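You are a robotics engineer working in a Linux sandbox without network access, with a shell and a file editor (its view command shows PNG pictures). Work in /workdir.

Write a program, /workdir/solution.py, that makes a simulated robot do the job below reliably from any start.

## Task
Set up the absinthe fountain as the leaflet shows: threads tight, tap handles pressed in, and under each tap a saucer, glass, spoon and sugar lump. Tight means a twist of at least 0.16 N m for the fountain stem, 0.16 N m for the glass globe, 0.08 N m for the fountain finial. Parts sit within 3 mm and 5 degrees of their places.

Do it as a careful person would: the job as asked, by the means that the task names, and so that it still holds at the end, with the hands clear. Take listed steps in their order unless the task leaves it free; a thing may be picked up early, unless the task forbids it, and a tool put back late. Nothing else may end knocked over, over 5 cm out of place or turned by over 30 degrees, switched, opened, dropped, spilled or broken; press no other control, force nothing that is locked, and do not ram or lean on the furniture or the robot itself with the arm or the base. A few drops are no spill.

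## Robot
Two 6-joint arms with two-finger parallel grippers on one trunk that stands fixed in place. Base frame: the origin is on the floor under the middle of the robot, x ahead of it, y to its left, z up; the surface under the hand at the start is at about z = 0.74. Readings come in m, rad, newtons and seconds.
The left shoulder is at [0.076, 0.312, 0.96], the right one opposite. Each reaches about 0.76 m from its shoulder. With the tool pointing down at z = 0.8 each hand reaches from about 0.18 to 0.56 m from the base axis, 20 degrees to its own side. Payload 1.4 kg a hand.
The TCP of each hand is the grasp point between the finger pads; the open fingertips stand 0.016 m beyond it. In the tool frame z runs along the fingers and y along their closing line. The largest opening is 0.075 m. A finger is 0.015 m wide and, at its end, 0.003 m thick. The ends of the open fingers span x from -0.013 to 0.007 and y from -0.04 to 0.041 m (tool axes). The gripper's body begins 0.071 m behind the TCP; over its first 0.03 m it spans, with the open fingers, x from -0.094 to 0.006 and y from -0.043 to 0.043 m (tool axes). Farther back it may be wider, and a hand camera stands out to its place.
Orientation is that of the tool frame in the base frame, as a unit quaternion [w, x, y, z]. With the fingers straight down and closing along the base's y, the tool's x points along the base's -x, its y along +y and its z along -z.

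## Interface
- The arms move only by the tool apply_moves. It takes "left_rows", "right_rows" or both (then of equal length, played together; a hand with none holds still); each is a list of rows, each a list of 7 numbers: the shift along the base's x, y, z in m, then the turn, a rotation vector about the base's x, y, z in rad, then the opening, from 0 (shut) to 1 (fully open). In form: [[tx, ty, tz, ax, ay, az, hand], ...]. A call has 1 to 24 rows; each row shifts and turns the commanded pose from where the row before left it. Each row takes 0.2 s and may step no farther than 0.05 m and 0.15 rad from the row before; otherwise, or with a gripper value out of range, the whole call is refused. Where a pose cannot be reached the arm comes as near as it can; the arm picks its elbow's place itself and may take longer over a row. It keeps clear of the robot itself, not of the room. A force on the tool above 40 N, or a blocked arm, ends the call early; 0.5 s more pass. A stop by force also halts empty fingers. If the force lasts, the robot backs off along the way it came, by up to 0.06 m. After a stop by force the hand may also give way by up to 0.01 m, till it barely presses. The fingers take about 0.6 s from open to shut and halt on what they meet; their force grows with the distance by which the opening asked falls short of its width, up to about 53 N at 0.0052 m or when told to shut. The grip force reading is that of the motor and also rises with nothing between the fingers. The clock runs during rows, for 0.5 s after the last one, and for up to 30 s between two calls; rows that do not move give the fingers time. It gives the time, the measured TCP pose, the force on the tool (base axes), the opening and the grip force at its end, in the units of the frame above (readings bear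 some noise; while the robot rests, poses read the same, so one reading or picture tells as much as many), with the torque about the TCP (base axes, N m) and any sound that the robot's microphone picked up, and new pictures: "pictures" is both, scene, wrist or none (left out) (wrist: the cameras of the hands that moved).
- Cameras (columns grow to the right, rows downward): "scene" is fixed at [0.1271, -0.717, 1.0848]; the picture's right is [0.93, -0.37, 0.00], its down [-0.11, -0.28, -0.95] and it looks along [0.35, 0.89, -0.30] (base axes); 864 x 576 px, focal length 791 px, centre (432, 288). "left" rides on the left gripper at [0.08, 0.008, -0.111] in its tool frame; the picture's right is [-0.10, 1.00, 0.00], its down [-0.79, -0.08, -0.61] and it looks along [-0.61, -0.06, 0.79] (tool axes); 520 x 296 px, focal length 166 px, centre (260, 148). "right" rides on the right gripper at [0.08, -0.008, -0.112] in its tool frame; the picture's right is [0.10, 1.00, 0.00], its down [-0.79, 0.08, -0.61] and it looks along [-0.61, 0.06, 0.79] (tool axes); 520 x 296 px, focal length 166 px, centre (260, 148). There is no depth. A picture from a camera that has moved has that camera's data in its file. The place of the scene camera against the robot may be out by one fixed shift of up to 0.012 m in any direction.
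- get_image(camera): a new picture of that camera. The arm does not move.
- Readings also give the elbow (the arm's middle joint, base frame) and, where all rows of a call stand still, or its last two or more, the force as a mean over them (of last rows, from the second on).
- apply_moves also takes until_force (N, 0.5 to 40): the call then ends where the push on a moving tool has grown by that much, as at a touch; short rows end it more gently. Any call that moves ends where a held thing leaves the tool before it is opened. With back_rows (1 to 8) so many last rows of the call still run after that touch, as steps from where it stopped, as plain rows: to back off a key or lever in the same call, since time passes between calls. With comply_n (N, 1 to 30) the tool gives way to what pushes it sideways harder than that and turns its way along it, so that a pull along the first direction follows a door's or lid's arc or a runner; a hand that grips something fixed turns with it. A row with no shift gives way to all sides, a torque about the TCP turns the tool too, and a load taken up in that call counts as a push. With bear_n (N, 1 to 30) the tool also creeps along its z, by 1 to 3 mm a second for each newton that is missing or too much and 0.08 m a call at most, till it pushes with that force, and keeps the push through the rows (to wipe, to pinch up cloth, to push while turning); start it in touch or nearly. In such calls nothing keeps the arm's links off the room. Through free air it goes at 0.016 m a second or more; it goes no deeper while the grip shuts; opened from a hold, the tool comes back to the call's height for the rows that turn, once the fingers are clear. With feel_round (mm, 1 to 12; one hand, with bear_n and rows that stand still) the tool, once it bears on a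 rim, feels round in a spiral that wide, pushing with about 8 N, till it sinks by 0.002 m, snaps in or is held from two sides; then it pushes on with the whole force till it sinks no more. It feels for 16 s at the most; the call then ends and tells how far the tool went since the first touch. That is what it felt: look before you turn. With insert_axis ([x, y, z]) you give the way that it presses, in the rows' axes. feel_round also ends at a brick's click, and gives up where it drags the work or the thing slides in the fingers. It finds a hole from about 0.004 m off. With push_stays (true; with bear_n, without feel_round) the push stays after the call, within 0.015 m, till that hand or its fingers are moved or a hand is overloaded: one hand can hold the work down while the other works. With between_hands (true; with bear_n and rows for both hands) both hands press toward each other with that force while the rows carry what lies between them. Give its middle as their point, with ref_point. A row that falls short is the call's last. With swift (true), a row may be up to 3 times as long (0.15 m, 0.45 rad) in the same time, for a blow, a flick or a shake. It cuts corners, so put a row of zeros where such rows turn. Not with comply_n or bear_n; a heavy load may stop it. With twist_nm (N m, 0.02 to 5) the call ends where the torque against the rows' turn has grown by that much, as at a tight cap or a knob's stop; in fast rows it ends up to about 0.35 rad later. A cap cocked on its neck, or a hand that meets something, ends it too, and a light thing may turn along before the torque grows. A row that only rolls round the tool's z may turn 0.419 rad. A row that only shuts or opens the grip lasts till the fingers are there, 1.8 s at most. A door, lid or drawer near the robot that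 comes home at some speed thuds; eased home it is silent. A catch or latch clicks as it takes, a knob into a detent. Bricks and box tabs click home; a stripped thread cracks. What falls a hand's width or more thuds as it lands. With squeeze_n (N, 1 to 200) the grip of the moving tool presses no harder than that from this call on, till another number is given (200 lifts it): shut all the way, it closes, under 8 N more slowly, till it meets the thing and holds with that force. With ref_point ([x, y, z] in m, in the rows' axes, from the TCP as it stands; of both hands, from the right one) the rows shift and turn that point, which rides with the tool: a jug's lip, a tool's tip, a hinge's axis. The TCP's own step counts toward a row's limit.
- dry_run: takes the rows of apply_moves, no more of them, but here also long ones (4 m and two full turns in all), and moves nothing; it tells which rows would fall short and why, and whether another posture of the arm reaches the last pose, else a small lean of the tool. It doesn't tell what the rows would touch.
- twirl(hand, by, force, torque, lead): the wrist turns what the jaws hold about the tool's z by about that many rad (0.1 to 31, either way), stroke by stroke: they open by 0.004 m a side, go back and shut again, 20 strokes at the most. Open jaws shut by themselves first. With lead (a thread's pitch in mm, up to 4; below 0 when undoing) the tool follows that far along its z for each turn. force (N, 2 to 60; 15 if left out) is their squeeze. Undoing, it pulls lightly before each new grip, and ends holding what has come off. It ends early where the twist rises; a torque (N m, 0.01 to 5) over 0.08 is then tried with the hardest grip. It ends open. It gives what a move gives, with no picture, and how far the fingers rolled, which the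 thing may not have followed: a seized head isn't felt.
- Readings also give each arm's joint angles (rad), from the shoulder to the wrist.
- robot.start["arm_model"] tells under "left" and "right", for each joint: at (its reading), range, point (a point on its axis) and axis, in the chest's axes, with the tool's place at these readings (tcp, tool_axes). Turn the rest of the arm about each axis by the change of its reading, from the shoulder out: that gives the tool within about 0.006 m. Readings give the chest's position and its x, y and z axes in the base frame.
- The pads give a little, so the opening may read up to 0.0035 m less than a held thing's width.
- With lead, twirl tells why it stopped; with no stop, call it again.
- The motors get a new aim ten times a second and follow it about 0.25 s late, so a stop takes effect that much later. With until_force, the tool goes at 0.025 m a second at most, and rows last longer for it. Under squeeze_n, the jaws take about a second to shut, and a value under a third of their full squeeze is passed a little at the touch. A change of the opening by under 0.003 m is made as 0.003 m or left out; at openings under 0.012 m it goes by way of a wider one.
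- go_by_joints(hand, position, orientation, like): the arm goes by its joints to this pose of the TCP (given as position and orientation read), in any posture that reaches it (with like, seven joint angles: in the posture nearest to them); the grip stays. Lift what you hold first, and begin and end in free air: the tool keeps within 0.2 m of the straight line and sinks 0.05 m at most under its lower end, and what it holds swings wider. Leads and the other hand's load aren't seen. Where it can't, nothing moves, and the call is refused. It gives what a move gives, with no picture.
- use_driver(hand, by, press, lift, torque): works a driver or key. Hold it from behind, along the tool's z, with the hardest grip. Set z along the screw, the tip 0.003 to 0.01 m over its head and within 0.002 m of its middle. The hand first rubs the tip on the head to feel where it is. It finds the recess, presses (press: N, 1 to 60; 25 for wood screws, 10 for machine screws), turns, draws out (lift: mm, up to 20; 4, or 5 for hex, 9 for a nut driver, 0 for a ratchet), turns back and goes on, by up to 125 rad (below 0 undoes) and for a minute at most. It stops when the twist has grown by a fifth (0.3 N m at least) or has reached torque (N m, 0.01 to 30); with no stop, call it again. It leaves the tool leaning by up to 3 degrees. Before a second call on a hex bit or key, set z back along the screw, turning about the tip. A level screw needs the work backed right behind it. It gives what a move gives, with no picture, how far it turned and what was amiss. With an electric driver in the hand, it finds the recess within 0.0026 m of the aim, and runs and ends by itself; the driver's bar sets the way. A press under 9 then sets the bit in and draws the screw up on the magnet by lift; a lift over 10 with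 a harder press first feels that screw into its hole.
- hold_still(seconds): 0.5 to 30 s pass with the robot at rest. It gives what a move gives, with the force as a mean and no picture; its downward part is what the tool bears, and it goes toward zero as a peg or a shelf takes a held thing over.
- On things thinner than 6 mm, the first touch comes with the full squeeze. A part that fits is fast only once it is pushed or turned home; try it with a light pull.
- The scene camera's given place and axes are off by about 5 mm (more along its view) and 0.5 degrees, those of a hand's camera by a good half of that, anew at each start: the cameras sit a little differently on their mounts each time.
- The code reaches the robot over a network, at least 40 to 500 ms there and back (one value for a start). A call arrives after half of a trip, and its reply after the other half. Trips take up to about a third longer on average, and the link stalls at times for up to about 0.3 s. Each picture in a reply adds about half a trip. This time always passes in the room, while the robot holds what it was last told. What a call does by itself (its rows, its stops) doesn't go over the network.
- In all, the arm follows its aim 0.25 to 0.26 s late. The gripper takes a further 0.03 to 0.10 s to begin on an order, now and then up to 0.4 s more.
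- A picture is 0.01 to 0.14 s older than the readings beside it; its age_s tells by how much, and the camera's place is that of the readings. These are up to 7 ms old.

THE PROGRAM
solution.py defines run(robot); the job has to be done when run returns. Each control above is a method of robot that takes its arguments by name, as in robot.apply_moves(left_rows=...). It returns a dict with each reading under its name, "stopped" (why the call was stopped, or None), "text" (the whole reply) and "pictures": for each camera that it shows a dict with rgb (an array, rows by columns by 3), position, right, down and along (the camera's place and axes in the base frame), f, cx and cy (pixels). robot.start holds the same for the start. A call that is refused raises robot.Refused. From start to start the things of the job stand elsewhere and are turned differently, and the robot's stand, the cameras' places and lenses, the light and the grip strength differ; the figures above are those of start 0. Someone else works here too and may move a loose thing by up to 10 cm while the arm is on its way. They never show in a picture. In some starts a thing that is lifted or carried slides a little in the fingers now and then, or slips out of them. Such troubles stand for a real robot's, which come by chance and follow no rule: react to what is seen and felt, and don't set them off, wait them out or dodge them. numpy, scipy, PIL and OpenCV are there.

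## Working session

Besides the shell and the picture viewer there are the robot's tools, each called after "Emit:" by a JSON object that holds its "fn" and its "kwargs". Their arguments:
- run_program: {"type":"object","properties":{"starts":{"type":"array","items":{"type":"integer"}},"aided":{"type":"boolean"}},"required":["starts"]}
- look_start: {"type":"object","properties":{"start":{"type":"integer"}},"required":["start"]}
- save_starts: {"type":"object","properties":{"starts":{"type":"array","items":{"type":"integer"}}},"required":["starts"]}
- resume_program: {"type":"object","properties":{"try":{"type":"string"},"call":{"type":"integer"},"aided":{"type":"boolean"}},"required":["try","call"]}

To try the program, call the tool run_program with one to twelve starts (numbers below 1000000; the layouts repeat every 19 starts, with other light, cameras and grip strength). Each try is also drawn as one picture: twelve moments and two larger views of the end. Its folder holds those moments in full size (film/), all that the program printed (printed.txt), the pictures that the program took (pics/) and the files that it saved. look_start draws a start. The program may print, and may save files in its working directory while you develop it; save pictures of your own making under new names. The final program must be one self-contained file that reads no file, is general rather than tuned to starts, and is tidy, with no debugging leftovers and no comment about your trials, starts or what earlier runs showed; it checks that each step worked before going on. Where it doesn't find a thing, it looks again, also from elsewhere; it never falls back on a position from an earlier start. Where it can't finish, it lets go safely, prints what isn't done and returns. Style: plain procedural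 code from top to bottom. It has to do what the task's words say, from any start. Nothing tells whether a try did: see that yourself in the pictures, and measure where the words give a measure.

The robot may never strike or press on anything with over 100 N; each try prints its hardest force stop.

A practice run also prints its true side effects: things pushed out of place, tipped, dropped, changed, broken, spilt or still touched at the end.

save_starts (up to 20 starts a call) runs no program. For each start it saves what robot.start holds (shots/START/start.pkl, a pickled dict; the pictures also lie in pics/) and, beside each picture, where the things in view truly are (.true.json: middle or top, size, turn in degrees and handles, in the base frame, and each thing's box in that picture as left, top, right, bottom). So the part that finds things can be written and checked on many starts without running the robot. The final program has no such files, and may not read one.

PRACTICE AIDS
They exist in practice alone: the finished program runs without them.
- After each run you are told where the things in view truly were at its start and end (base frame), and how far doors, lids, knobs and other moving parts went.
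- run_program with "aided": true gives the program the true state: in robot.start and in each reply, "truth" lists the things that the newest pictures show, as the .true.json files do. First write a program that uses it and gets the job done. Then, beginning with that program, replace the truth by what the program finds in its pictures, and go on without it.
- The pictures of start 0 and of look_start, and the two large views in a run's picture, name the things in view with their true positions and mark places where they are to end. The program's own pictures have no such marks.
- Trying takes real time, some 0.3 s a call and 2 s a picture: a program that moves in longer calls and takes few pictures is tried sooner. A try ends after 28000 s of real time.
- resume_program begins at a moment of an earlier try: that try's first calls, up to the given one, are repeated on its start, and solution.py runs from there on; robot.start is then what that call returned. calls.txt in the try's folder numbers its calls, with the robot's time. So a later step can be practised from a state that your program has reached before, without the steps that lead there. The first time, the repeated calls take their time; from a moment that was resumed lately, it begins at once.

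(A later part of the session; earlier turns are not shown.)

```bash
cd /workdir; for s in 42 47 59 61; do echo "######## $s"; grep -n -E "=====|TROUBLE|Not done|checkpoint" runs/047_start$s/log.txt | cut -c1-200 | head -70; done
```

```text
######## 42
25:  137 ===== glass 2 left c1.9 at [ 0.   0.  91.3] w64/75 p24/25 to [496.  610.6 735.9] stop
34:  221 ===== stem left c2.6 at [ 0.   0.  98.8] w31/53 p65/15 to [310.3 372.3 737.6] stop
36:  239 TROUBLE the stem is not where it was
38:  262 ===== stem left c3.0 at [ 0.   0.  94.2] w31/45 p54/13 to [305.2 321.  737.4] stop
48:  330 ===== stem left c0.6 at [  0.    0.  204.5] w29/51 p47/46 to [458.3 164.9 759.5] final
61:  402 TROUBLE the stem slipped out of the fingers
68:  425 checkpoint stem_started call 241 cpu 161
69:  425 ===== tighten stem left c4.6 [  0.    0.  205.9] 15 pitch 39
90:  800 checkpoint stem call 452 cpu 186
91:  800 ===== bar right c0.6 at [ 0.   0.  11.3] w35/57 p42/41 to [458.3 164.4 964.1] final
111:  894 checkpoint bar call 518 cpu 194
112:  894 ===== washer left c3.3 at [0.  0.  1.5] w32/54 p65/65 to [461.6 163.7 987.2] final
129:  964 checkpoint washer call 563 cpu 201
130:  964 ===== globe right c7.2 at [0.  0.  2.7] w51/65 p35/31 to [ 497.6 -331.7  759.6] stop
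137:  991 ===== aside globe [ 616.1 -189.4  777.8] 0.3
141: 1020 TROUBLE the globe is not where it was
143: 1062 ===== globe left c3.6 at [  0.    0.  136.4] w67/75 p26/19 to [460.6 165.6 989.6] final
160: 1171 checkpoint globe_started call 669 cpu 224
161: 1171 ===== tighten globe right c6.3 [  0.    0.  137.9] 12 pitch -5
183: 1456 checkpoint globe call 841 cpu 227
184: 1456 ===== handle 1 right c4.6 at [ 0.  -2.  20.3] w22/44 p78/-3 to [457.2  79.7 976.9] final
205: 1548 checkpoint handle1 call 905 cpu 233
206: 1548 ===== handle 2 right c7.1 at [ 0.  -2.  21.4] w22/29 p81/-4 to [465.3 248.4 976.8] final
208: 1568 TROUBLE the handle 2 is not where it was
212: 1655 ===== handle 2 right c2.9 at [ 0.  -2.  20.6] w22/44 p73/72 to [ 360.9 -310.2  746. ] stop
214: 1664 TROUBLE the handle 2 is not where it was
216: 1686 ===== handle 2 right c2.4 at [ 0.  -2.  20.6] w22/44 p72/72 to [ 442.2 -300.9  744.8] stop
224: 1723 ===== handle 2 right c5.3 at [ 0.  -2.  21.3] w22/44 p80/-6 to [465.3 248.4 976.8] final
249: 1855 checkpoint handle2 call 1068 cpu 287
250: 1855 ===== guard left c2.7 at [  0.    0.  109.7] w13/25 p29/29 to [ 462.8  163.6 1015.6] final
251: 1855 TROUBLE no clear way for the right arm
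252: 1855 ===== guard left c2.7 at [  0.    0.  109.7] w13/25 p29/29 to [ 462.8  163.6 1015.6] final
253: 1855 TROUBLE no clear way for the right arm
254: 1855 ===== guard left c2.7 at [  0.    0.  109.7] w13/25 p29/29 to [ 462.8  163.6 1015.6] final
255: 1855 TROUBLE no clear way for the right arm
256: 1855 ===== guard left c2.7 at [  0.    0.  109.7] w13/25 p29/29 to [ 462.8  163.6 1015.6] final
257: 1855 TROUBLE no clear way for the right arm
258: 1855 ===== guard left c2.7 at [  0.    0.  109.7] w13/25 p29/29 to [ 462.8  163.6 1015.6] final
259: 1855 TROUBLE no clear way for the right arm
260: 1855 ===== guard left c2.7 at [  0.    0.  109.7] w13/25 p29/29 to [ 462.8  163.6 1015.6] final
261: 1855 TROUBLE no clear way for the right arm
262: 1855 ===== guard left c3.1 at [  0.    0.  109.3] w13/21 p30/30 to [ 462.7  163.6 1012.6] final
263: 1855 TROUBLE no clear way for the right arm
264: 1855 ===== guard left c2.7 at [  0.    0.  109.7] w13/25 p29/29 to [ 462.8  163.6 1015.6] final
265: 1855 TROUBLE no clear way for the right arm
266: 1855 ===== guard left c2.7 at [  0.    0.  109.7] w13/25 p29/29 to [ 462.8  163.6 1015.6] final
267: 1855 TROUBLE no clear way for the right arm
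268: 1855 ===== guard left c2.7 at [  0.    0.  109.7] w13/25 p29/29 to [ 462.8  163.6 1015.6] final
269: 1855 TROUBLE no clear way for the right arm
270: 1855 ===== guard left c2.7 at [  0.    0.  109.7] w13/25 p29/29 to [ 462.8  163.6 1015.6] final
271: 1855 TROUBLE no clear way for the right arm
272: 1911 checkpoint end call 1072 cpu 848
######## 47
25:  163 ===== stem left c5.5 at [ 0.   0.  94.3] w31/38 p29/66 to [368.3  81.8 762.5] stop
27:  198 TROUBLE the stem is not where it was
29:  225 ===== stem left c5.5 at [ 0.   0.  99.9] w31/38 p31/75 to [ 364.5 -145.8  762.6] stop
33:  267 TROUBLE the stem could not be reached
35:  292 ===== stem left c8.4 at [  0.    0.  110.5] w28/38 p29/55 to [ 287.7 -181.9  763.8] stop
39:  324 TROUBLE the stem could not be reached
41:  375 ===== stem left c10.3 at [  0.    0.  116.4] w27/37 p28/63 to [386.1  68.5 762.2] stop
52:  424 TROUBLE the stem slipped out of the fingers
54:  473 ===== stem left c3.6 at [ 0.  0. 84.] w31/45 p62/21 to [419.8 280.2 763.6] final
56:  484 TROUBLE the spoon 1 has been moved
62:  751 ===== stem left c2.9 at [ 0.  0. 84.] w31/45 p62/21 to [419.8 280.2 763.6] final
64:  765 TROUBLE the spoon 2 has been moved
69:  839 ===== stem left c2.1 at [ 0.   0.  93.6] w31/53 p59/24 to [419.8 280.2 763.6] final
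73:  893 TROUBLE the stem could not be reached
75: 1061 ===== stem left c4.5 at [ 0.   0.  94.4] w31/41 p50/28 to [419.8 280.2 763.6] final
77: 1079 TROUBLE the saucer 2 has been moved
81: 1154 ===== stem left c4.2 at [ 0.   0.  96.5] w31/45 p51/16 to [419.8 280.2 763.6] final
85: 1174 TROUBLE the stem could not be reached
87: 1335 ===== stem left c6.5 at [  0.    0.  128.7] w23/30 p39/14 to [419.8 280.2 763.6] final
91: 1366 TROUBLE the stem could not be reached
93: 1539 ===== stem left c7.8 at [  0.    0.  157.9] w18/28 p35/7 to [419.8 280.2 763.6] final
97: 1571 TROUBLE the stem could not be reached
98: 1575 checkpoint end call 755 cpu 264
######## 59
25:  139 ===== stem left c3.3 at [ 0.   0.  94.3] w31/45 p53/24 to [262.3 158.8 741. ] stop
31:  186 ===== aside stem [513.3 599.4 738.5] 0.0
34:  204 TROUBLE the stem moved in the fingers
35:  215 ===== aside stem [381.3 742.7 764.2] 0.0
39:  234 ===== stem left c1.3 at [ 0.   0.  93.7] w31/53 p74/15 to [481.2 598.  739. ] stop
47:  292 TROUBLE the glass 2 has been moved
52:  361 ===== stem left c0.8 at [  0.    0.  205.9] w29/51 p64/64 to [360.9 329.3 765.3] final
59:  417 TROUBLE the stem moved in the fingers
70:  487 checkpoint stem_started call 258 cpu 94
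71:  487 ===== tighten stem left c3.7 [  0.    0.  204.7] 18 pitch 86
87:  760 checkpoint stem call 414 cpu 96
88:  760 ===== bar left c1.2 at [ 0.   0.  10.9] w35/49 p69/69 to [363.7 329.5 969.7] final
108:  834 checkpoint bar call 465 cpu 102
109:  834 ===== washer left c2.8 at [0.  0.  1.5] w32/54 p78/79 to [363.9 326.7 993.4] final
127:  911 checkpoint washer call 514 cpu 109
128:  911 ===== globe left c3.6 at [  0.    0.  135.6] w68/75 p19/25 to [364.1 327.2 995.2] final
144: 1022 checkpoint globe_started call 573 cpu 117
145: 1022 ===== tighten globe left c7.1 [  0.    0.  137.1] 11 pitch 38
163: 1274 checkpoint globe call 725 cpu 118
164: 1274 ===== handle 1 left c2.0 at [ 0.  2. 22.] w22/36 p89/88 to [415.   34.5 750.3] stop
172: 1316 ===== handle 1 left c6.5 at [ 0.   2.  24.2] w22/36 p59/17 to [364.2 242.  981.7] final
201: 1446 TROUBLE the handle 1 sits off its place
202: 1446 ===== handle 1 right c3.6 at [ 0.   0.  27.8] w7/29 p28/28 to [364.8 241.9 982.7] final
207: 1476 TROUBLE the handle 1 was not between the fingers
229: 1530 TROUBLE the handle 1 sits off its place
230: 1530 ===== handle 1 right c3.8 at [ 0.   0.  28.8] w5/27 p-0/-1 to [364.  241.4 982.2] final
249: 1600 TROUBLE the handle 1 did not snap in
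263: 1661 TROUBLE the handle 1 did not snap in
277: 1715 TROUBLE the handle 1 did not snap in
278: 1723 ===== aside handle 1 [390.6  62.7 740.8] 0.6
282: 1744 ===== handle 1 right c4.9 at [ 0.   0.  28.9] w5/27 p68/33 to [351.8 241.3 981.6] final
291: 1778 TROUBLE the handle 1 moved in the fingers
292: 1782 ===== aside handle 1 [343.5  52.5 745.3] 0.9
295: 1806 ===== handle 1 right c4.9 at [ 0.   0.  28.9] w5/27 p86/33 to [351.8 241.3 981.6] final
312: 1901 TROUBLE the handle 1 did not snap in
328: 1958 checkpoint handle1 call 1118 cpu 197
329: 1958 ===== handle 2 left c2.6 at [ 0.   2.  25.9] w22/36 p89/88 to [362.7  20.1 751.1] stop
337: 2023 ===== handle 2 left c5.8 at [ 0.   2.  22.4] w22/36 p62/14 to [362.2 412.  982.1] final
359: 2120 checkpoint handle2 call 1214 cpu 208
360: 2120 ===== guard left c2.5 at [  0.    0.  108.3] w13/25 p34/35 to [ 365.9  327.  1022.1] final
389: 2250 checkpoint guard call 1286 cpu 220
390: 2250 ===== finial right c1.2 at [ 0.   0.  16.1] w22/44 p59/32 to [ 530.5 -125.4  768.2] final
403: 2328 checkpoint finial_started call 1334 cpu 225
404: 2328 ===== tighten finial right c4.1 [ 0.   0.  16.1] 18 pitch 67
441: 2900 checkpoint finial call 1686 cpu 229
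442: 2900 ===== lid left c0.4 at [ 0.   0.  44.8] w22/44 p38/37 to [ 366.2  327.5 1123.2] final
464: 3010 checkpoint lid call 1749 cpu 241
465: 3010 ===== saucer 1 left c3.3 at [ 0.  47.5 15.5] w4/11 p34/35 to [364.6 212.1 756.5] final
489: 3119 checkpoint saucer1 call 1824 cpu 250
490: 3119 ===== saucer 2 left c3.7 at [ 0.  47.9 15.8] w4/12 p35/36 to [356.3 446.2 757.5] final
512: 3214 checkpoint saucer2 call 1882 cpu 257
513: 3214 ===== glass 1 left c2.1 at [ 0.   0.  88.6] w63/75 p14/13 to [364.1 210.5 759.2] final
537: 3367 checkpoint glass1 call 1960 cpu 289
538: 3367 ===== glass 2 left c2.1 at [ 0.   0.  84.7] w64/75 p25/25 to [356.2 445.7 759.8] final
561: 3489 checkpoint glass2 call 2028 cpu 307
562: 3489 ===== spoon 1 left c1.4 at [-53.8   0.    1. ] w11/33 p44/44 to [365.9 211.5 884. ] final
585: 3616 checkpoint spoon1 call 2102 cpu 327
586: 3616 ===== spoon 2 left c1.6 at [-57.6   0.    1. ] w11/25 p54/54 to [358.3 446.2 885.4] final
609: 3728 checkpoint spoon2 call 2168 cpu 342
610: 3728 ===== sugar 1 right c1.8 at [ 0.   0.  11.8] w16/24 p89/88 to [351.6  24.8 739.2] stop
618: 3778 ===== sugar 1 left c2.0 at [ 0.   0.  11.2] w16/28 p67/67 to [365.8 210.2 887.7] final
641: 3903 checkpoint sugar1 call 2269 cpu 372
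642: 3903 ===== sugar 2 left c1.6 at [ 0.   0.  11.8] w16/28 p82/83 to [327.3  51.8 739.7] stop
649: 3947 ===== sugar 2 left c1.9 at [ 0.   0.  11.4] w16/28 p69/70 to [359.3 445.9 889.2] final
672: 4055 checkpoint sugar2 call 2361 cpu 391
728: 4264 ===== sugar 1 left c2.4 at [ 0.   0.  11.5] w16/28 p63/62 to [364.  211.  887.2] final
735: 4312 TROUBLE the sugar 1 moved in the fingers
738: 4325 TROUBLE the sugar 1 moved in the fingers
739: 4331 ===== aside sugar 1 [365.2  30.  748.3] 0.3
742: 4363 ===== sugar 1 left c2.1 at [ 0.   0.  11.2] w16/28 p83/67 to [364.  211.  887.2] final
######## 61
25:  130 ===== glass 2 left c2.0 at [ 0.  0. 85.] w64/75 p30/30 to [486.7 590.6 735.4] stop
34:  207 ===== stem left c2.7 at [ 0.   0.  92.7] w31/45 p56/16 to [368.9 501.1 736.5] stop
43:  278 ===== stem left c0.6 at [  0.    0.  205.8] w29/51 p46/46 to [458.2 164.8 758.8] final
59:  362 checkpoint stem_started call 213 cpu 126
60:  362 ===== tighten stem left c4.8 [  0.    0.  205.7] 14 pitch 28
79:  671 checkpoint stem call 403 cpu 127
80:  671 ===== bar right c0.6 at [ 0.   0.  11.2] w36/58 p30/30 to [460.3 163.7 963. ] final
88:  712 TROUBLE the bar moved in the fingers
91:  722 TROUBLE the bar moved in the fingers
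94:  734 TROUBLE the bar moved in the fingers
95:  736 ===== aside bar [ 367.1 -206.   745.6] 0.0
98:  752 TROUBLE the bar moved in the fingers
99:  752 ===== aside bar [ 382.1 -204.7  780.7] 0.3
104:  765 TROUBLE the bar is not where it was
107:  791 ===== handle 1 right c2.0 at [ 0.  -2.  20.5] w22/44 p82/82 to [ 562.7 -359.5  742.8] stop
115:  849 ===== sugar 2 right c1.5 at [ 0.   0.  11.6] w16/28 p89/88 to [ 504.  -385.3  731.4] stop
123:  892 ===== guard right c1.0 at [  0.    0.  108.7] w13/25 p48/48 to [ 585.6 -281.2  730.8] stop
131:  937 ===== sugar 1 right c1.9 at [ 0.   0.  11.7] w16/28 p83/84 to [ 561.  -390.9  730.7] stop
139:  984 ===== lid left c3.0 at [ 0.   0.  33.8] w5/17 p45/45 to [340.4 504.7 736.9] stop
149: 1043 ===== finial left c2.0 at [ 0.   0.  17.7] w22/32 p84/85 to [296.5 364.1 747.7] stop
156: 1095 TROUBLE the bar cannot be gripped
159: 1126 TROUBLE the bar cannot be gripped
162: 1206 TROUBLE the bar cannot be gripped
165: 1274 TROUBLE the bar cannot be gripped
168: 1445 TROUBLE the bar cannot be gripped
```

```bash
cd /workdir; cat src/job.py src/plan.py
```

```text
STEPS = [("stem", "plinth", at(z=20)), ("bar", "stem", at(z=210)), ("washer", "bar", at(z=18.4)), ("globe", "bar", at(z=21.4)),
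         ("handle 1", "bar", at(86, 0, 8.7)), ("handle 2", "bar", at(-86, 0, 8.7)), ("guard", "globe", at(z=20.5)),
         ("finial", "lid", at(z=28)), ("lid", "globe", at(z=132.4)),
         ("saucer 1", "plinth", at(118, 0, 15)), ("saucer 2", "plinth", at(-118, 0, 15)),
         ("glass 1", "saucer 1", at(z=4.5)), ("glass 2", "saucer 2", at(z=4.5)),
         ("spoon 1", "glass 1", at(z=126, turn=(0, 0, 90))), ("spoon 2", "glass 2", at(z=126, turn=(0, 0, 90))),
         ("sugar 1", "spoon 1", at(z=2)), ("sugar 2", "spoon 2", at(z=2))]
STOCK = ["plinth", "leaflet", "saucer 1", "saucer 2", "holder", "bar", "bar stand", "rack", "washer", "washer stand", "lid", "stem", "dish",
         "finial", "handle 1", "handle 2", "spoon 1", "spoon 2", "globe", "glass 1", "glass 2", "guard", "sugar 1", "sugar 2"]
BEARING_REACH = 0.505


def take_stock(views):
    """Finds the table and everything on it; what the pictures do not show counts as lost."""
    S.table, S.things = pose(p=TABLE_Z * EZ), {}
    find_table(views)
    for name in STOCK:
        kind, low, high = name.rstrip(" 12"), -TABLE_HALF - 0.02, TABLE_HALF + 0.02
        if kind == "sugar" and not S.things["dish"].lost:
            low, high = carry(inv(S.table), middle(S.things["dish"]))[:2] + np.array([[-0.03], [0.03]])
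        result = search(kind, views, low, high)
        thing = add_thing(name, SHAPES[kind], result.place if result else S.table)
        thing.lost = thing.absent = not result or result.score < 0.15
        thing.misses = 4 * thing.lost
        log("  stock", name, "%.2f" % (result.score if result else 0), carry(inv(S.table), middle(thing)) * 1000)  # dev
        if kind in ("plinth", "dish"):
            level_table(views)
    S.fields.clear()
    add_thing("room", SURROUNDINGS, S.table)
    plinth = S.things["plinth"]
    plinth.pose = min(like_places(plinth.shape, plinth.pose), key=lambda place: place[1, 0])


def span(points):
    """How far points lie from the nearer shoulder, seen from above."""
    return np.hypot(points[..., 0] - 0.06, np.abs(points[..., 1]) - 0.3)


def aside(thing, goal=None, away=None, lean=0.0):
    """Free spots for a thing, the likeliest first: on its way to a goal, or away from a point that is to be cleared."""
    spots = free_spots(thing, lean)
    cost = 4 * norm(spots[:, :3, 3] - middle(thing), axis=1) + 2 * (spots[:, 2, 2] < 0.9) + rng.exponential(0.3, len(spots))
    cost += 10 * (norm(spots[:, :2, 3] - S.things["plinth"].pose[:2, 3], axis=1) < 0.25)
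    if thing.kind == "lid":
        cost += 10 * ramp(np.abs(span(spots[:, :3, 3]) - 0.38), 0.05, 0.12)
    if goal:
        cost += np.minimum(promise(thing, spots, {hand: hold_costs(hand, thing, goal) for hand in HANDS}), 8)
    if away is not None:
        cost += 10 * (norm(spots[:, :2, 3] - away[:2], axis=1) < 0.22)
    if thing.hand:
        T = spots[:, None] @ like_places(thing.shape, np.eye(4)) @ inv(thing.in_hand)
        low = over_table(thing.hand, T.reshape(-1, 4, 4), np.full(T[..., 0, 0].size, thing.grip.opening)).reshape(T.shape[:2]) < 0
        cost += 20 * ((solve(thing.hand, T)[1] < 0.05) | low).all(1)
    else:
        here = site(thing.shape, thing.pose, count=36)
        cost += np.minimum(promise(thing, spots, {hand: hold_costs(hand, thing, here) for hand in HANDS}), 30)
    spots = list(spots[np.argsort(cost)[:25]])
    if thing.kind in ("spoon", "washer", "bar") and thing.home is not None and norm(thing.home[:3, 3] - thing.pose[:3, 3]) > 0.1:
        spots.insert(0, thing.home)
    return [spot_site(thing, spot) for spot in spots]


def spot_for(thing, goal=None):
    """A spot at which a held thing can be put down with the grip as it is, and the way there."""
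    for lean in (0.0, 0.3, 0.6, 0.9):
        for spot in aside(thing, goal, lean=lean):
            way = approach(thing, spot)
            if way:
                log("===== aside", thing.name, way.place[:3, 3] * 1000, lean)  # dev
                return spot, way
    raise Trouble(f"there is no spot to put the {thing.name} down")


def blocker_of(thing):
    """The loose part without which the hands get at a thing best, or None."""
    here, gains = site(thing.shape, thing.pose, count=36), {}
    near = [t for t in S.things.values() if t.kind in HOLDS and t is not thing and not t.parent and norm(middle(t) - middle(thing)) < 0.22]
    for each in near:
        each.absent = True
        gains[each.name] = sum(np.exp(-hold_costs(hand, thing, here)[0] / 3).sum() for hand in HANDS) * (1 + middle(each)[2] - middle(thing)[2])
        each.absent = False
    return max(near, key=lambda each: gains[each.name], default=None)


def fetch(thing, goal, first=None):
    """Picks a thing up, or first another that is named, lies on it or is in the way; gives the spot that this is to be carried to, if not to the goal."""
    burden = max((t for t in S.things.values() if thing in family(t)[1:]), key=lambda t: len(family(t)), default=first)
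    move, thing.pose = None, shifted(thing.pose, max(-height_over_table(thing), 0) * up())
    for _ in range(0 if burden else 3):
        move = plan_move(thing, goal) or move
        if move and (move.site is goal or move.onward):
            break
        del S.grips[thing.name, thing.kind], thing.onward[:]
    if move is None:
        blocker = burden or blocker_of(thing)
        moves = (plan_move(blocker, spot, 0) for spot in aside(blocker, away=middle(thing))[:3]) if blocker else ()
        move = next(filter(None, moves), None)
        if move is None:
            S.grips.clear()
            lose(thing, "cannot be gripped")
        thing = blocker
    log("=====", thing.name, told(move), "final" if move.site is goal else "stop")  # dev
    pick(thing, move)
    thing.onward = thing.onward + move.onward
    return None if move.site is goal else move.site


def check_seat(thing, views, leeway):
    """Makes sure by sight that a thing sits at its place, on its own seat and in the whole."""
    parent, how = thing.parent, FITTINGS[thing.kind]
    aside_by, above, turned = inspect(thing, views)
    thing.off = (parent.off + aside_by) * bool(how.drop or not how.feels)
    faults = [norm(aside_by) / (0.002 if how.drop else 0.0025), norm(thing.off) / 0.0026, abs(above) / 0.003, turned / how.turn]
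    worst = 0 if how.thread else faults[-1] if thing.fast else max(faults)
    if worst > leeway or how.push and not thing.fast:
        thing.parent, thing.done, thing.faults = parent if thing.fast else None, False, thing.faults + 1
        thing.lead = thing.lead - (aside_by + parent.off / 2) / 2 * bool(how.drop and norm(aside_by) < 0.005)
        raise Trouble(f"the {thing.name} sits off its place")
    shift_thing(thing, shifted(parent.pose @ thing.seat, aside_by))
    thing.done, thing.amiss = True, worst > 1.65


def recover(thing, parent, seat):
    """Looks for whatever has been lost; a thing that was lost near its seat is first looked for on it."""
    near = norm(horizontal(thing.pose[:3, 3] - (parent.pose @ seat)[:3, 3])) < 0.04
    if thing.lost and near and not (thing.sought or thing.parent or family(parent)[-1].lost):
        thing.parent, thing.seat, thing.pose = parent, seat, parent.pose @ seat
        thing.sought, thing.lost, thing.absent = True, False, False
        inspect(thing, [])
        thing.sought, thing.faults = False, thing.faults + 3
    for each in list(S.things.values()):
        needed = each is thing or each in family(parent)
        if each.lost or each.absent and needed:
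            relocate(each)
        if each.absent and needed:
            raise Impasse(f"the {each.name} cannot be found")


def advance(thing, parent, seat, plan):
    """Takes the next step that brings a thing onto its seat."""
    held, how, hands = S.held["left"] or S.held["right"], FITTINGS[thing.kind], []
    for hand in HANDS if plan.upset else ():
        get_clear(hand)
    plan.upset = False
    recover(thing, parent, seat)
    if thing.parent and how.push and thing.fast:
        hands = straighten(thing)
    if thing.parent is None:
        goal = seat_site(thing, parent, inv(parent.pose) @ shifted(parent.pose @ seat, thing.lead - parent.off / 2))
        too_far = parent.kind == "lid" and span(parent.pose[:3, 3]) > BEARING_REACH and plan.troubles < 4
        if held is None:
            plan.stop = fetch(thing, goal, parent if too_far else None)
            return
        way = approach(held, plan.stop or goal) if (plan.stop or held is thing and not too_far) and held.grip.faults < 3 else None
        if way is None:
            (plan.stop, way), held.grip.faults = spot_for(held, goal if held is thing else None), 0
        try:
            if plan.stop:
                put_down(held, way)
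                return
            hands = mount(thing, parent, way)
        except Trouble:
            held.grip.faults += 1
            S.failures += [way.place @ inv(held.in_hand)] * (held.grip.faults > 1)
            lift_off(held, way)
            raise
        thing.parent, thing.seat = parent, seat
        if not how.thread:
            rest = min(like_places(thing.shape, parent.pose @ seat), key=lambda place: norm(place - thing.pose))
            thing.pose = shifted(rest, horizontal(thing.pose[:3, 3] - rest[:3, 3]))
    if how.thread and not thing.fast:
        checkpoint(thing.name + "_started")  # dev
        hands = tighten(thing)
    if thing.kind == "finial":
        thing.done, parent.kind, parent.shape = True, "crowned lid", SHAPES["crowned lid"]
        del S.things[thing.name]
    else:
        check_seat(thing, [look(hand) for hand in hands], 1 + 0.07 * thing.faults)


def install(name, parent_name, seat):
    thing, parent, plan = S.things[name], S.things[parent_name], Bag(stop=None, upset=False, troubles=0)
    for _ in range(40):
        try:
            advance(thing, parent, seat, plan)
        except MISHAPS as trouble:
            log("TROUBLE", trouble if isinstance(trouble, Trouble) else traceback.format_exc())  # dev
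            plan.upset, plan.troubles = True, plan.troubles + 1
            if plan.troubles > 10:
                raise
        if thing.done:
            checkpoint(name.replace(" ", ""))  # dev
            return
    raise Trouble(f"the {name} could not be brought to its place")


def undone():
    return [step for step in STEPS if step[0] in S.things and not S.things[step[0]].done]


def review():
    """Looks the taps and the place settings over once more; a part that has been shifted counts as not done."""
    for names in (["handle 1", "handle 2"], *([f"{kind} {number}" for kind in ("saucer", "glass", "spoon", "sugar")] for number in "12")):
        things = [S.things[name] for name in names]
        try:
            views = find_bar(S.things["bar"]) if things[0].fast else glance(middle(things[1]) + 0.03 * up(), 4, skip=names)
            for thing in things:
                check_seat(thing, views, FITTINGS[thing.kind].leeway + 0.07 * thing.faults)
        except Trouble as trouble:
            log("REVIEW", trouble)  # dev
            for thing in things:
                thing.done &= not family(thing)[-1].lost


def leave():
    """Puts down what the hands still hold, and takes them clear of the work."""
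    for hand in HANDS:
        try:
            if S.held[hand]:
                put_down(S.held[hand], spot_for(S.held[hand])[1])
        except MISHAPS:
            let_down(hand)
    for hand in HANDS:
        try:
            get_clear(hand)
            park(hand)
        except MISHAPS as trouble:
            print(f"The {hand} hand is not at rest: {trouble}.")


def run(robot):
    begin(robot)
    try:
        take_stock(survey())
        for _ in range(3):
            while undone():
                install(*undone()[0])
            review()
            if not undone():
                break
    except (Impasse, *MISHAPS) as trouble:
        print(f"Stopped: {trouble}.")
    leave()
    missing = [step[0] for step in (undone() if "plinth" in S.things else STEPS)] + [t.name for t in S.things.values() if t.done and t.amiss]
    print("Not done: " + ", ".join(missing) + "." if missing else "The fountain is set up.")
FINGER_LAYERS = [(14.5, -9, 3), (10.5, -12, 4), (6, -16, 5), (0.5, -21, 6.5), (-6, -27, 8.5), (-14, -35, 11),
                 (-24, -44, 14), (-36, -58, 18), (-50, -90, 24), (-62, -94, 24)]
FINGER_BALLS = np.array([(x, thick / 2, z, thick / 2) for z, back, thick in FINGER_LAYERS
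                         for x in np.linspace(6 - thick / 2, back + thick / 2, 5 if z > -45 else 7)]) / 1000
PALM_BALLS = np.array([(x, y, -82, 17) for x in (-9, -32, -56, -79) for y in (-32, -11, 11, 32)]
                      + [(-44, 0, z, 35) for z in (-110, -135, -160)] + [(-82, 0, -105, 19)]
                      + [(x, 0, -120, 10) for x in (-4, 10, 24, 38, 52, 66)]) / 1000
ARM_BALLS = [(1, [(0, 0, z, 0.045) for z in (0.08, 0.14, 0.2)] + [(0, 0, UPPER, 0.065)]),
             (2, [(0, 0, FORE_Z, 0.055)] + [(x, 0, FORE_Z, 0.043) for x in (0.05, 0.1, 0.15, 0.2)] + [(FORE_X, 0, FORE_Z, 0.047)]),
             (3, [(0.035, 0, 0.02, 0.044), (WRIST, 0, 0.058, 0.047), (WRIST, 0, 0.005, 0.046)])]
ARM_COUNT = sum(len(balls) for _, balls in ARM_BALLS)
HAND_RADII = np.r_[FINGER_BALLS[:, 3], FINGER_BALLS[:, 3], PALM_BALLS[:, 3], 0.02]
RADII = np.r_[[ball[3] for _, balls in ARM_BALLS for ball in balls], HAND_RADII]
JOINT_REACH = np.array([0.55, 0.6, 0.45, 0.28, 0.2, 0.13])


def hand_balls(hand, opening):
    """The middles of balls that fill the gripper and its camera, in the tool frame."""
    finger = FINGER_BALLS[:, :3] + np.multiply.outer(opening, EY / 2)[..., None, :]
    body = np.r_[PALM_BALLS[:, :3], [(0.0885, 0.008 * SIDE[hand], -0.1225)]]
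    return np.concatenate([finger, finger * (1, -1, 1), np.broadcast_to(body, finger.shape[:-2] + body.shape)], -2)


def arm_balls(hand, q, opening):
    frames = links(hand, q)
    return np.concatenate([carry(frames[k], np.array(b)[:, :3]) for k, b in ARM_BALLS] + [carry(frames[5], hand_balls(hand, opening))], -2)


def other(hand):
    return HANDS[hand == "left"]


def world_pose(thing):
    return thing.pose if thing.hand is None else tool(thing.hand) @ thing.in_hand


def room_for(points, radii, skip=(), cap=0.03):
    """Least distance from each row of balls to the things in the room."""
    flat, sizes = points.reshape(-1, 3), np.broadcast_to(radii, points.shape[:-1]).ravel()
    least = np.full(len(flat), cap)
    low, high = flat.T - sizes - cap, flat.T + sizes + cap
    lowest, highest = low.min(1), high.max(1)
    for name, thing in S.things.items():
        if name in skip or thing.absent:
            continue
        place = world_pose(thing) if S.held.get(thing.hand) is thing else thing.pose
        corners = carry(place, thing.shape.corners)
        a, b = corners.min(0), corners.max(0)
        if (a < highest).all() and (b > lowest).all():
            near = np.nonzero((low[2] < b[2]) & (high[1] > a[1]) & (low[1] < b[1]) & (high[0] > a[0]) & (low[0] < b[0]) & (high[2] > a[2]))[0]
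            local = (flat[near] - place[:3, 3]) @ place[:3, :3]
            least[near] = np.minimum(least[near], pieces_distance(thing.shape.pieces, local) - sizes[near])
    return least.reshape(points.shape[:-1]).min(-1)


def room_between(points, radii, others):
    """Least distance from each row of balls to the balls of the other arm."""
    flat = points.reshape(-1, 3)
    least = np.full(len(flat), np.inf)
    near = np.nonzero(((flat > others.min(0) - 0.15) & (flat < others.max(0) + 0.15)).all(1))[0]
    for some in np.array_split(near, len(near) // 8000 + 1):
        square = (flat[some] ** 2).sum(1) + (others ** 2).sum(1)[:, None] - 2 * others @ flat[some].T
        least[some] = (np.sqrt(np.maximum(square, 0)) - RADII[:, None]).min(0)
    return (least.reshape(points.shape[:-1]) - radii).min(-1)


def clearance(hand, q, opening=None, skip=(), load="skin", partner=True):
    """Room left round an arm and what it holds, for each row of true joint angles."""
    q, held = np.atleast_2d(q), S.held[hand]
    points = arm_balls(hand, q, max(S.gap[hand], gap(hand)) if opening is None else opening)
    skip = tuple(skip) + ((held.name,) if held else ())
    x, y, z = np.moveaxis(points[:, ARM_COUNT - 3:], -1, 0)
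    low = ramp(z, 0.93, 0.9)
    trunk = 0.09 + 0.055 * low + (0.035 - 0.02 * low) * ramp(np.abs(y), 0.2, 0.12) * ramp(z, 1.25, 1.15)
    body = np.minimum(np.hypot(x - 0.06, y - 0.3 * SIDE[hand]) - 0.05, x - trunk)
    elbow = np.maximum(points[:, 3, 0] - 0.145, np.abs(points[:, 3, 1]) - 0.09)
    result = np.minimum(room_for(points, RADII, skip), np.minimum((body - RADII[ARM_COUNT - 3:]).min(1), elbow))
    cargo = carry(fk(hand, q) @ held.in_hand, getattr(held.shape, load)) if held and load else None
    if cargo is not None:
        result = np.minimum(result, np.minimum(room_for(cargo, 0.0, skip), cargo[..., 0].min(1) - 0.14))
    if partner:
        others = arm_balls(other(hand), joints(other(hand)), gap(other(hand)))
        result = np.minimum(result, room_between(points, RADII, others))
        if cargo is not None:
            result = np.minimum(result, room_between(cargo[:, ::2], 0.002, others))
    return result


def within_limits(q):
    return np.minimum(q - Q_LOW, Q_HIGH - q).min(-1) - 0.03


def laden_room(hand, q, form, places, lag=MAX_LAG):
    """The room that is left when a load makes the arm sag: an arm too far off its command counts as blocked."""
    told = told_joints(hand, q, weight_torque(hand, q, form, places))
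    return np.minimum(within_limits(told), 12 * (lag - norm(fk(hand, told)[..., :3, 3] - fk(hand, q)[..., :3, 3], axis=-1)))


def solve(hand, T, lag=MAX_LAG):
    """True joint angles for true tool poses, with the room that the limits leave (below 0: out of reach)."""
    q, inside = ik(hand, T)
    stretch = np.where(inside < np.minimum(q - Q_LOW, Q_HIGH - q).min(-1), inside, 1.0)
    room = np.minimum(within_limits(q - S.offset[hand]), np.minimum(stretch, q[..., 2] - LEAST_BEND))
    held = S.held[hand]
    return q, np.minimum(room, laden_room(hand, q, held.shape, T @ held.in_hand, lag)) if held else room


def between(a, b, step=0.012):
    return np.linspace(a, b, int(np.abs(b - a) @ JOINT_REACH / step) + 2)


def detours(hand, nodes, start, goal, count=40):
    """Joint angles to try on a way round: some near the nodes of a search, some with the arm drawn in or up."""
    T = fk(hand, nodes[np.int32(len(nodes) * np.sqrt(rng.uniform(size=count)))])
    reach, sway, lift, back = rng.choice([0.0, 0.4, 1.0, 2.0], (4, count, 1))
    shifts = (0.012 + 0.025 * reach) * rng.normal(size=(count, 3)) + 0.035 * lift * EZ - 0.035 * back * T[:, :3, 2]
    near = pose(rot(0.13 * sway * rng.normal(size=(count, 3))) @ T[:, :3, :3], T[:, :3, 3] + shifts)
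    q = start + np.clip(rng.uniform(-0.3, 1.3, (count, 1)), 0, 1) * (goal - start)
    q[:, 1:5] += rng.uniform(0.6, 1.1, (count, 1)) * (rng.uniform((-0.6, 0.7, 0.2, 1.1), (-0.1, 1.9, 1.4, 2.0), (count, 4)) - q[:, 1:5])
    q, room = solve(hand, np.concatenate([near, fk(hand, q + 0.15 * sway * rng.normal(size=q.shape))]))
    return rng.permutation(q[room > 0])


def route(hand, goal, margin, skip, care):
    """A path of joint angles from where the arm is to the goal that keeps clear of everything known, or None.

    Two trees of clear moves are grown from its ends till they meet. Near an end that is tight, and with less care, less than the margin will do.
    """
    ends = np.array([joints(hand), goal])
    tips, tight = fk(hand, ends)[:, :3, 3], np.minimum(clearance(hand, ends, skip=skip, load="sparse") - 0.002, margin * care)

    def clear(q):
        away = norm(fk(hand, q)[:, None, :3, 3] - tips, axis=-1) + 0.05 * np.abs(q[:, None] - ends).max(-1)
        return clearance(hand, q, skip=skip, load="sparse") >= np.minimum((tight + 0.13 * care * away).min(1), margin * (1 + care) / 2)

    def farthest(pairs, step):
        lines = [between(a, b, step) for a, b in pairs]
        fine = np.split(clear(np.concatenate(lines)), np.cumsum([len(line) for line in lines])[:-1])
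        return [line[max(np.argmin(np.r_[good, False]) - 1, 0)] for line, good in zip(lines, fine)]

    def free(a, b):
        return all((farthest([(a, b)], step)[0] == b).all() for step in (0.08, 0.012))

    def grow(tree, targets):
        nearest = [min(tree, key=lambda path: np.abs(path[-1] - q) @ JOINT_REACH) for q in targets]
        paths = [path + [q] for path, q in zip(nearest, farthest([(path[-1], q) for path, q in zip(nearest, targets)], 0.013 + margin * care / 2))]
        tree += [path for path in paths if np.abs(path[-1] - path[-2]) @ JOINT_REACH > 0.02]
        return paths

    if free(*ends):
        return ends[1:]
    trees = [[[end]] for end in ends]
    for turn in range(int(12 / care)):
        targets = detours(hand, np.array([path[-1] for path in trees[turn % 2]]), *ends)[:24]
        targets = targets[clear(targets)][:6] if len(targets) else targets
        grown = grow(trees[turn % 2], targets) if len(targets) else []
        met = [a + b[-2::-1] for a, b in zip(grown, grown and grow(trees[1 - turn % 2], [a[-1] for a in grown])) if (a[-1] == b[-1]).all()]
        for path in sorted(met, key=lambda path: (np.abs(np.diff(path, axis=0)) @ JOINT_REACH).sum()):
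            path = path[::-1] if turn % 2 else path
            for k in range(len(path) - 2, 0, -1):
                if free(path[k - 1], path[k + 1]):
                    del path[k]
            if clearance(hand, np.concatenate([between(a, b, 0.006) for a, b in zip(path, path[1:])]), skip=skip).min() > min(tight.min() - 0.002, 0.003):
                return np.array(path[1:])
    return None


def plan_route(hand, goal, margin, skip=()):
    paths = (route(hand, goal, margin, skip, care) for care in (1, 0.5, 0.25, 0.15))
    return next((path for path in paths if path is not None), None)


def go(hand, path, speed=1.0):
    find_aim(hand)
    S.sag[hand] = np.zeros(6)
    stopped = follow(hand, path, speed)
    if hand in S.adrift and not stopped:
        find_aim(hand)
        S.adrift.remove(hand)
        stopped = follow(hand, path[-1], 0.5)
    if stopped and norm(tool(hand)[:3, 3] - fk(hand, path[-1])[:3, 3]) > 0.02:
        raise Trouble(f"the {hand} arm was held up: {stopped}")


def travel(hand, goal, speed=1.0, margin=0.02, skip=()):
    """Moves by a clear route to true joint angles."""
    find_aim(hand)
    path = plan_route(hand, goal, margin, skip)
    if path is None:
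        raise Trouble(f"no clear way for the {hand} arm")
    go(hand, path, speed)


def shifted(T, shifts):
    return pose(T[:3, :3], T[:3, 3] + shifts)


def way_out(hand, T, opening, loaded=False, skip=()):
    """The best short straight way by which the tool gets clear from a tight place, or what it holds gets to where it can rise.

    It gives the shifts along that way and a cost, or None.
    """
    back = -T[:3, 2]
    ways = [unit(back + k * up()) * length for k in (0, 0.5, 1.5, 50) for length in (0.03, 0.055)]
    ways += [unit(back + k * T[:3, 0]) * 0.04 for k in (-0.7, 0.7)]
    if loaded:
        ways = ways[2:8] + [length * (axis_turn(2, a) @ unit((1, 0, rise))) for a in np.arange(18) * np.pi / 9
                            for rise, length in ((0.08, 0.07), (0.15, 0.13), (0.4, 0.1), (1, 0.06))]
    shifts = np.array(ways)[:, None] * np.array([0.06, 0.15, 0.3, 0.45, 0.6, 0.8, 1])[:, None] + loaded * 0.002 * up()
    first = clearance(hand, solve(hand, T)[0], opening, skip, partner=False)[0]
    q, reach = solve(hand, shifted(T, shifts), np.linspace(MAX_LIFT_LAG, MAX_LAG, 7))
    for some in np.split(np.arange(len(ways)), [6] if loaded else []):
        some = some[reach[some].min(1) > 0]
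        some = some[clearance(hand, q[some, -1], opening, skip, partner=False) > 0.006] if len(some) else some
        if len(some) and loaded:
            cargo = carry(shifted(T, shifts[some, -1:] + np.outer((0.02, 0.04, 0.07), up())) @ S.held[hand].in_hand, S.held[hand].shape.skin[::2])
            some = some[room_for(cargo, 0.0, (*skip, S.held[hand].name)).min(1) > 0.004]
        if len(some):
            room = clearance(hand, q[some].reshape(-1, 6), opening, skip, partner=False).reshape(len(some), -1)
            cost = 60 * (0.02 - np.minimum(room[:, -1], 0.02)) + 100 * (0.008 - np.minimum(room, 0.008)).mean(1) + 3 * norm(shifts[some, -1], axis=1)
            cost[room.min(1) < min(first - 0.001, 0.002)] = np.inf
            if cost.min() < (1.0 if loaded and some[0] < 6 else np.inf):
                return Bag(shifts=shifts[some[cost.argmin()]], cost=cost.min())
    return None


def add_thing(name, form, place):
    S.things[name] = Bag(name=name, kind=name.rstrip(" 12"), shape=form, pose=place, hand=None, in_hand=None, grip=None, since=0.0,
                         parent=None, seat=None, lost=False, absent=False, done=False, fast=False, sought=False, amiss=False, misses=0, faults=0,
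                         turned=0.0, home=None, onward=[], off=np.zeros(3), lead=np.zeros(3))
    return S.things[name]


def hand_mask(view):
    """Where the hand hides the room in its own camera's picture."""
    mask = np.zeros(view.rgb.shape[:2], np.uint8)
    pixels, depth = project(view, carry(view.tool, hand_balls(view.hand, view.gap)[:-7]))
    for (u, v), d, r in zip(pixels, depth, HAND_RADII):
        cv2.circle(mask, (int(u), int(v)), int((r + 0.002) / d * view.f * 1.1), 1, -1)
    return mask
```

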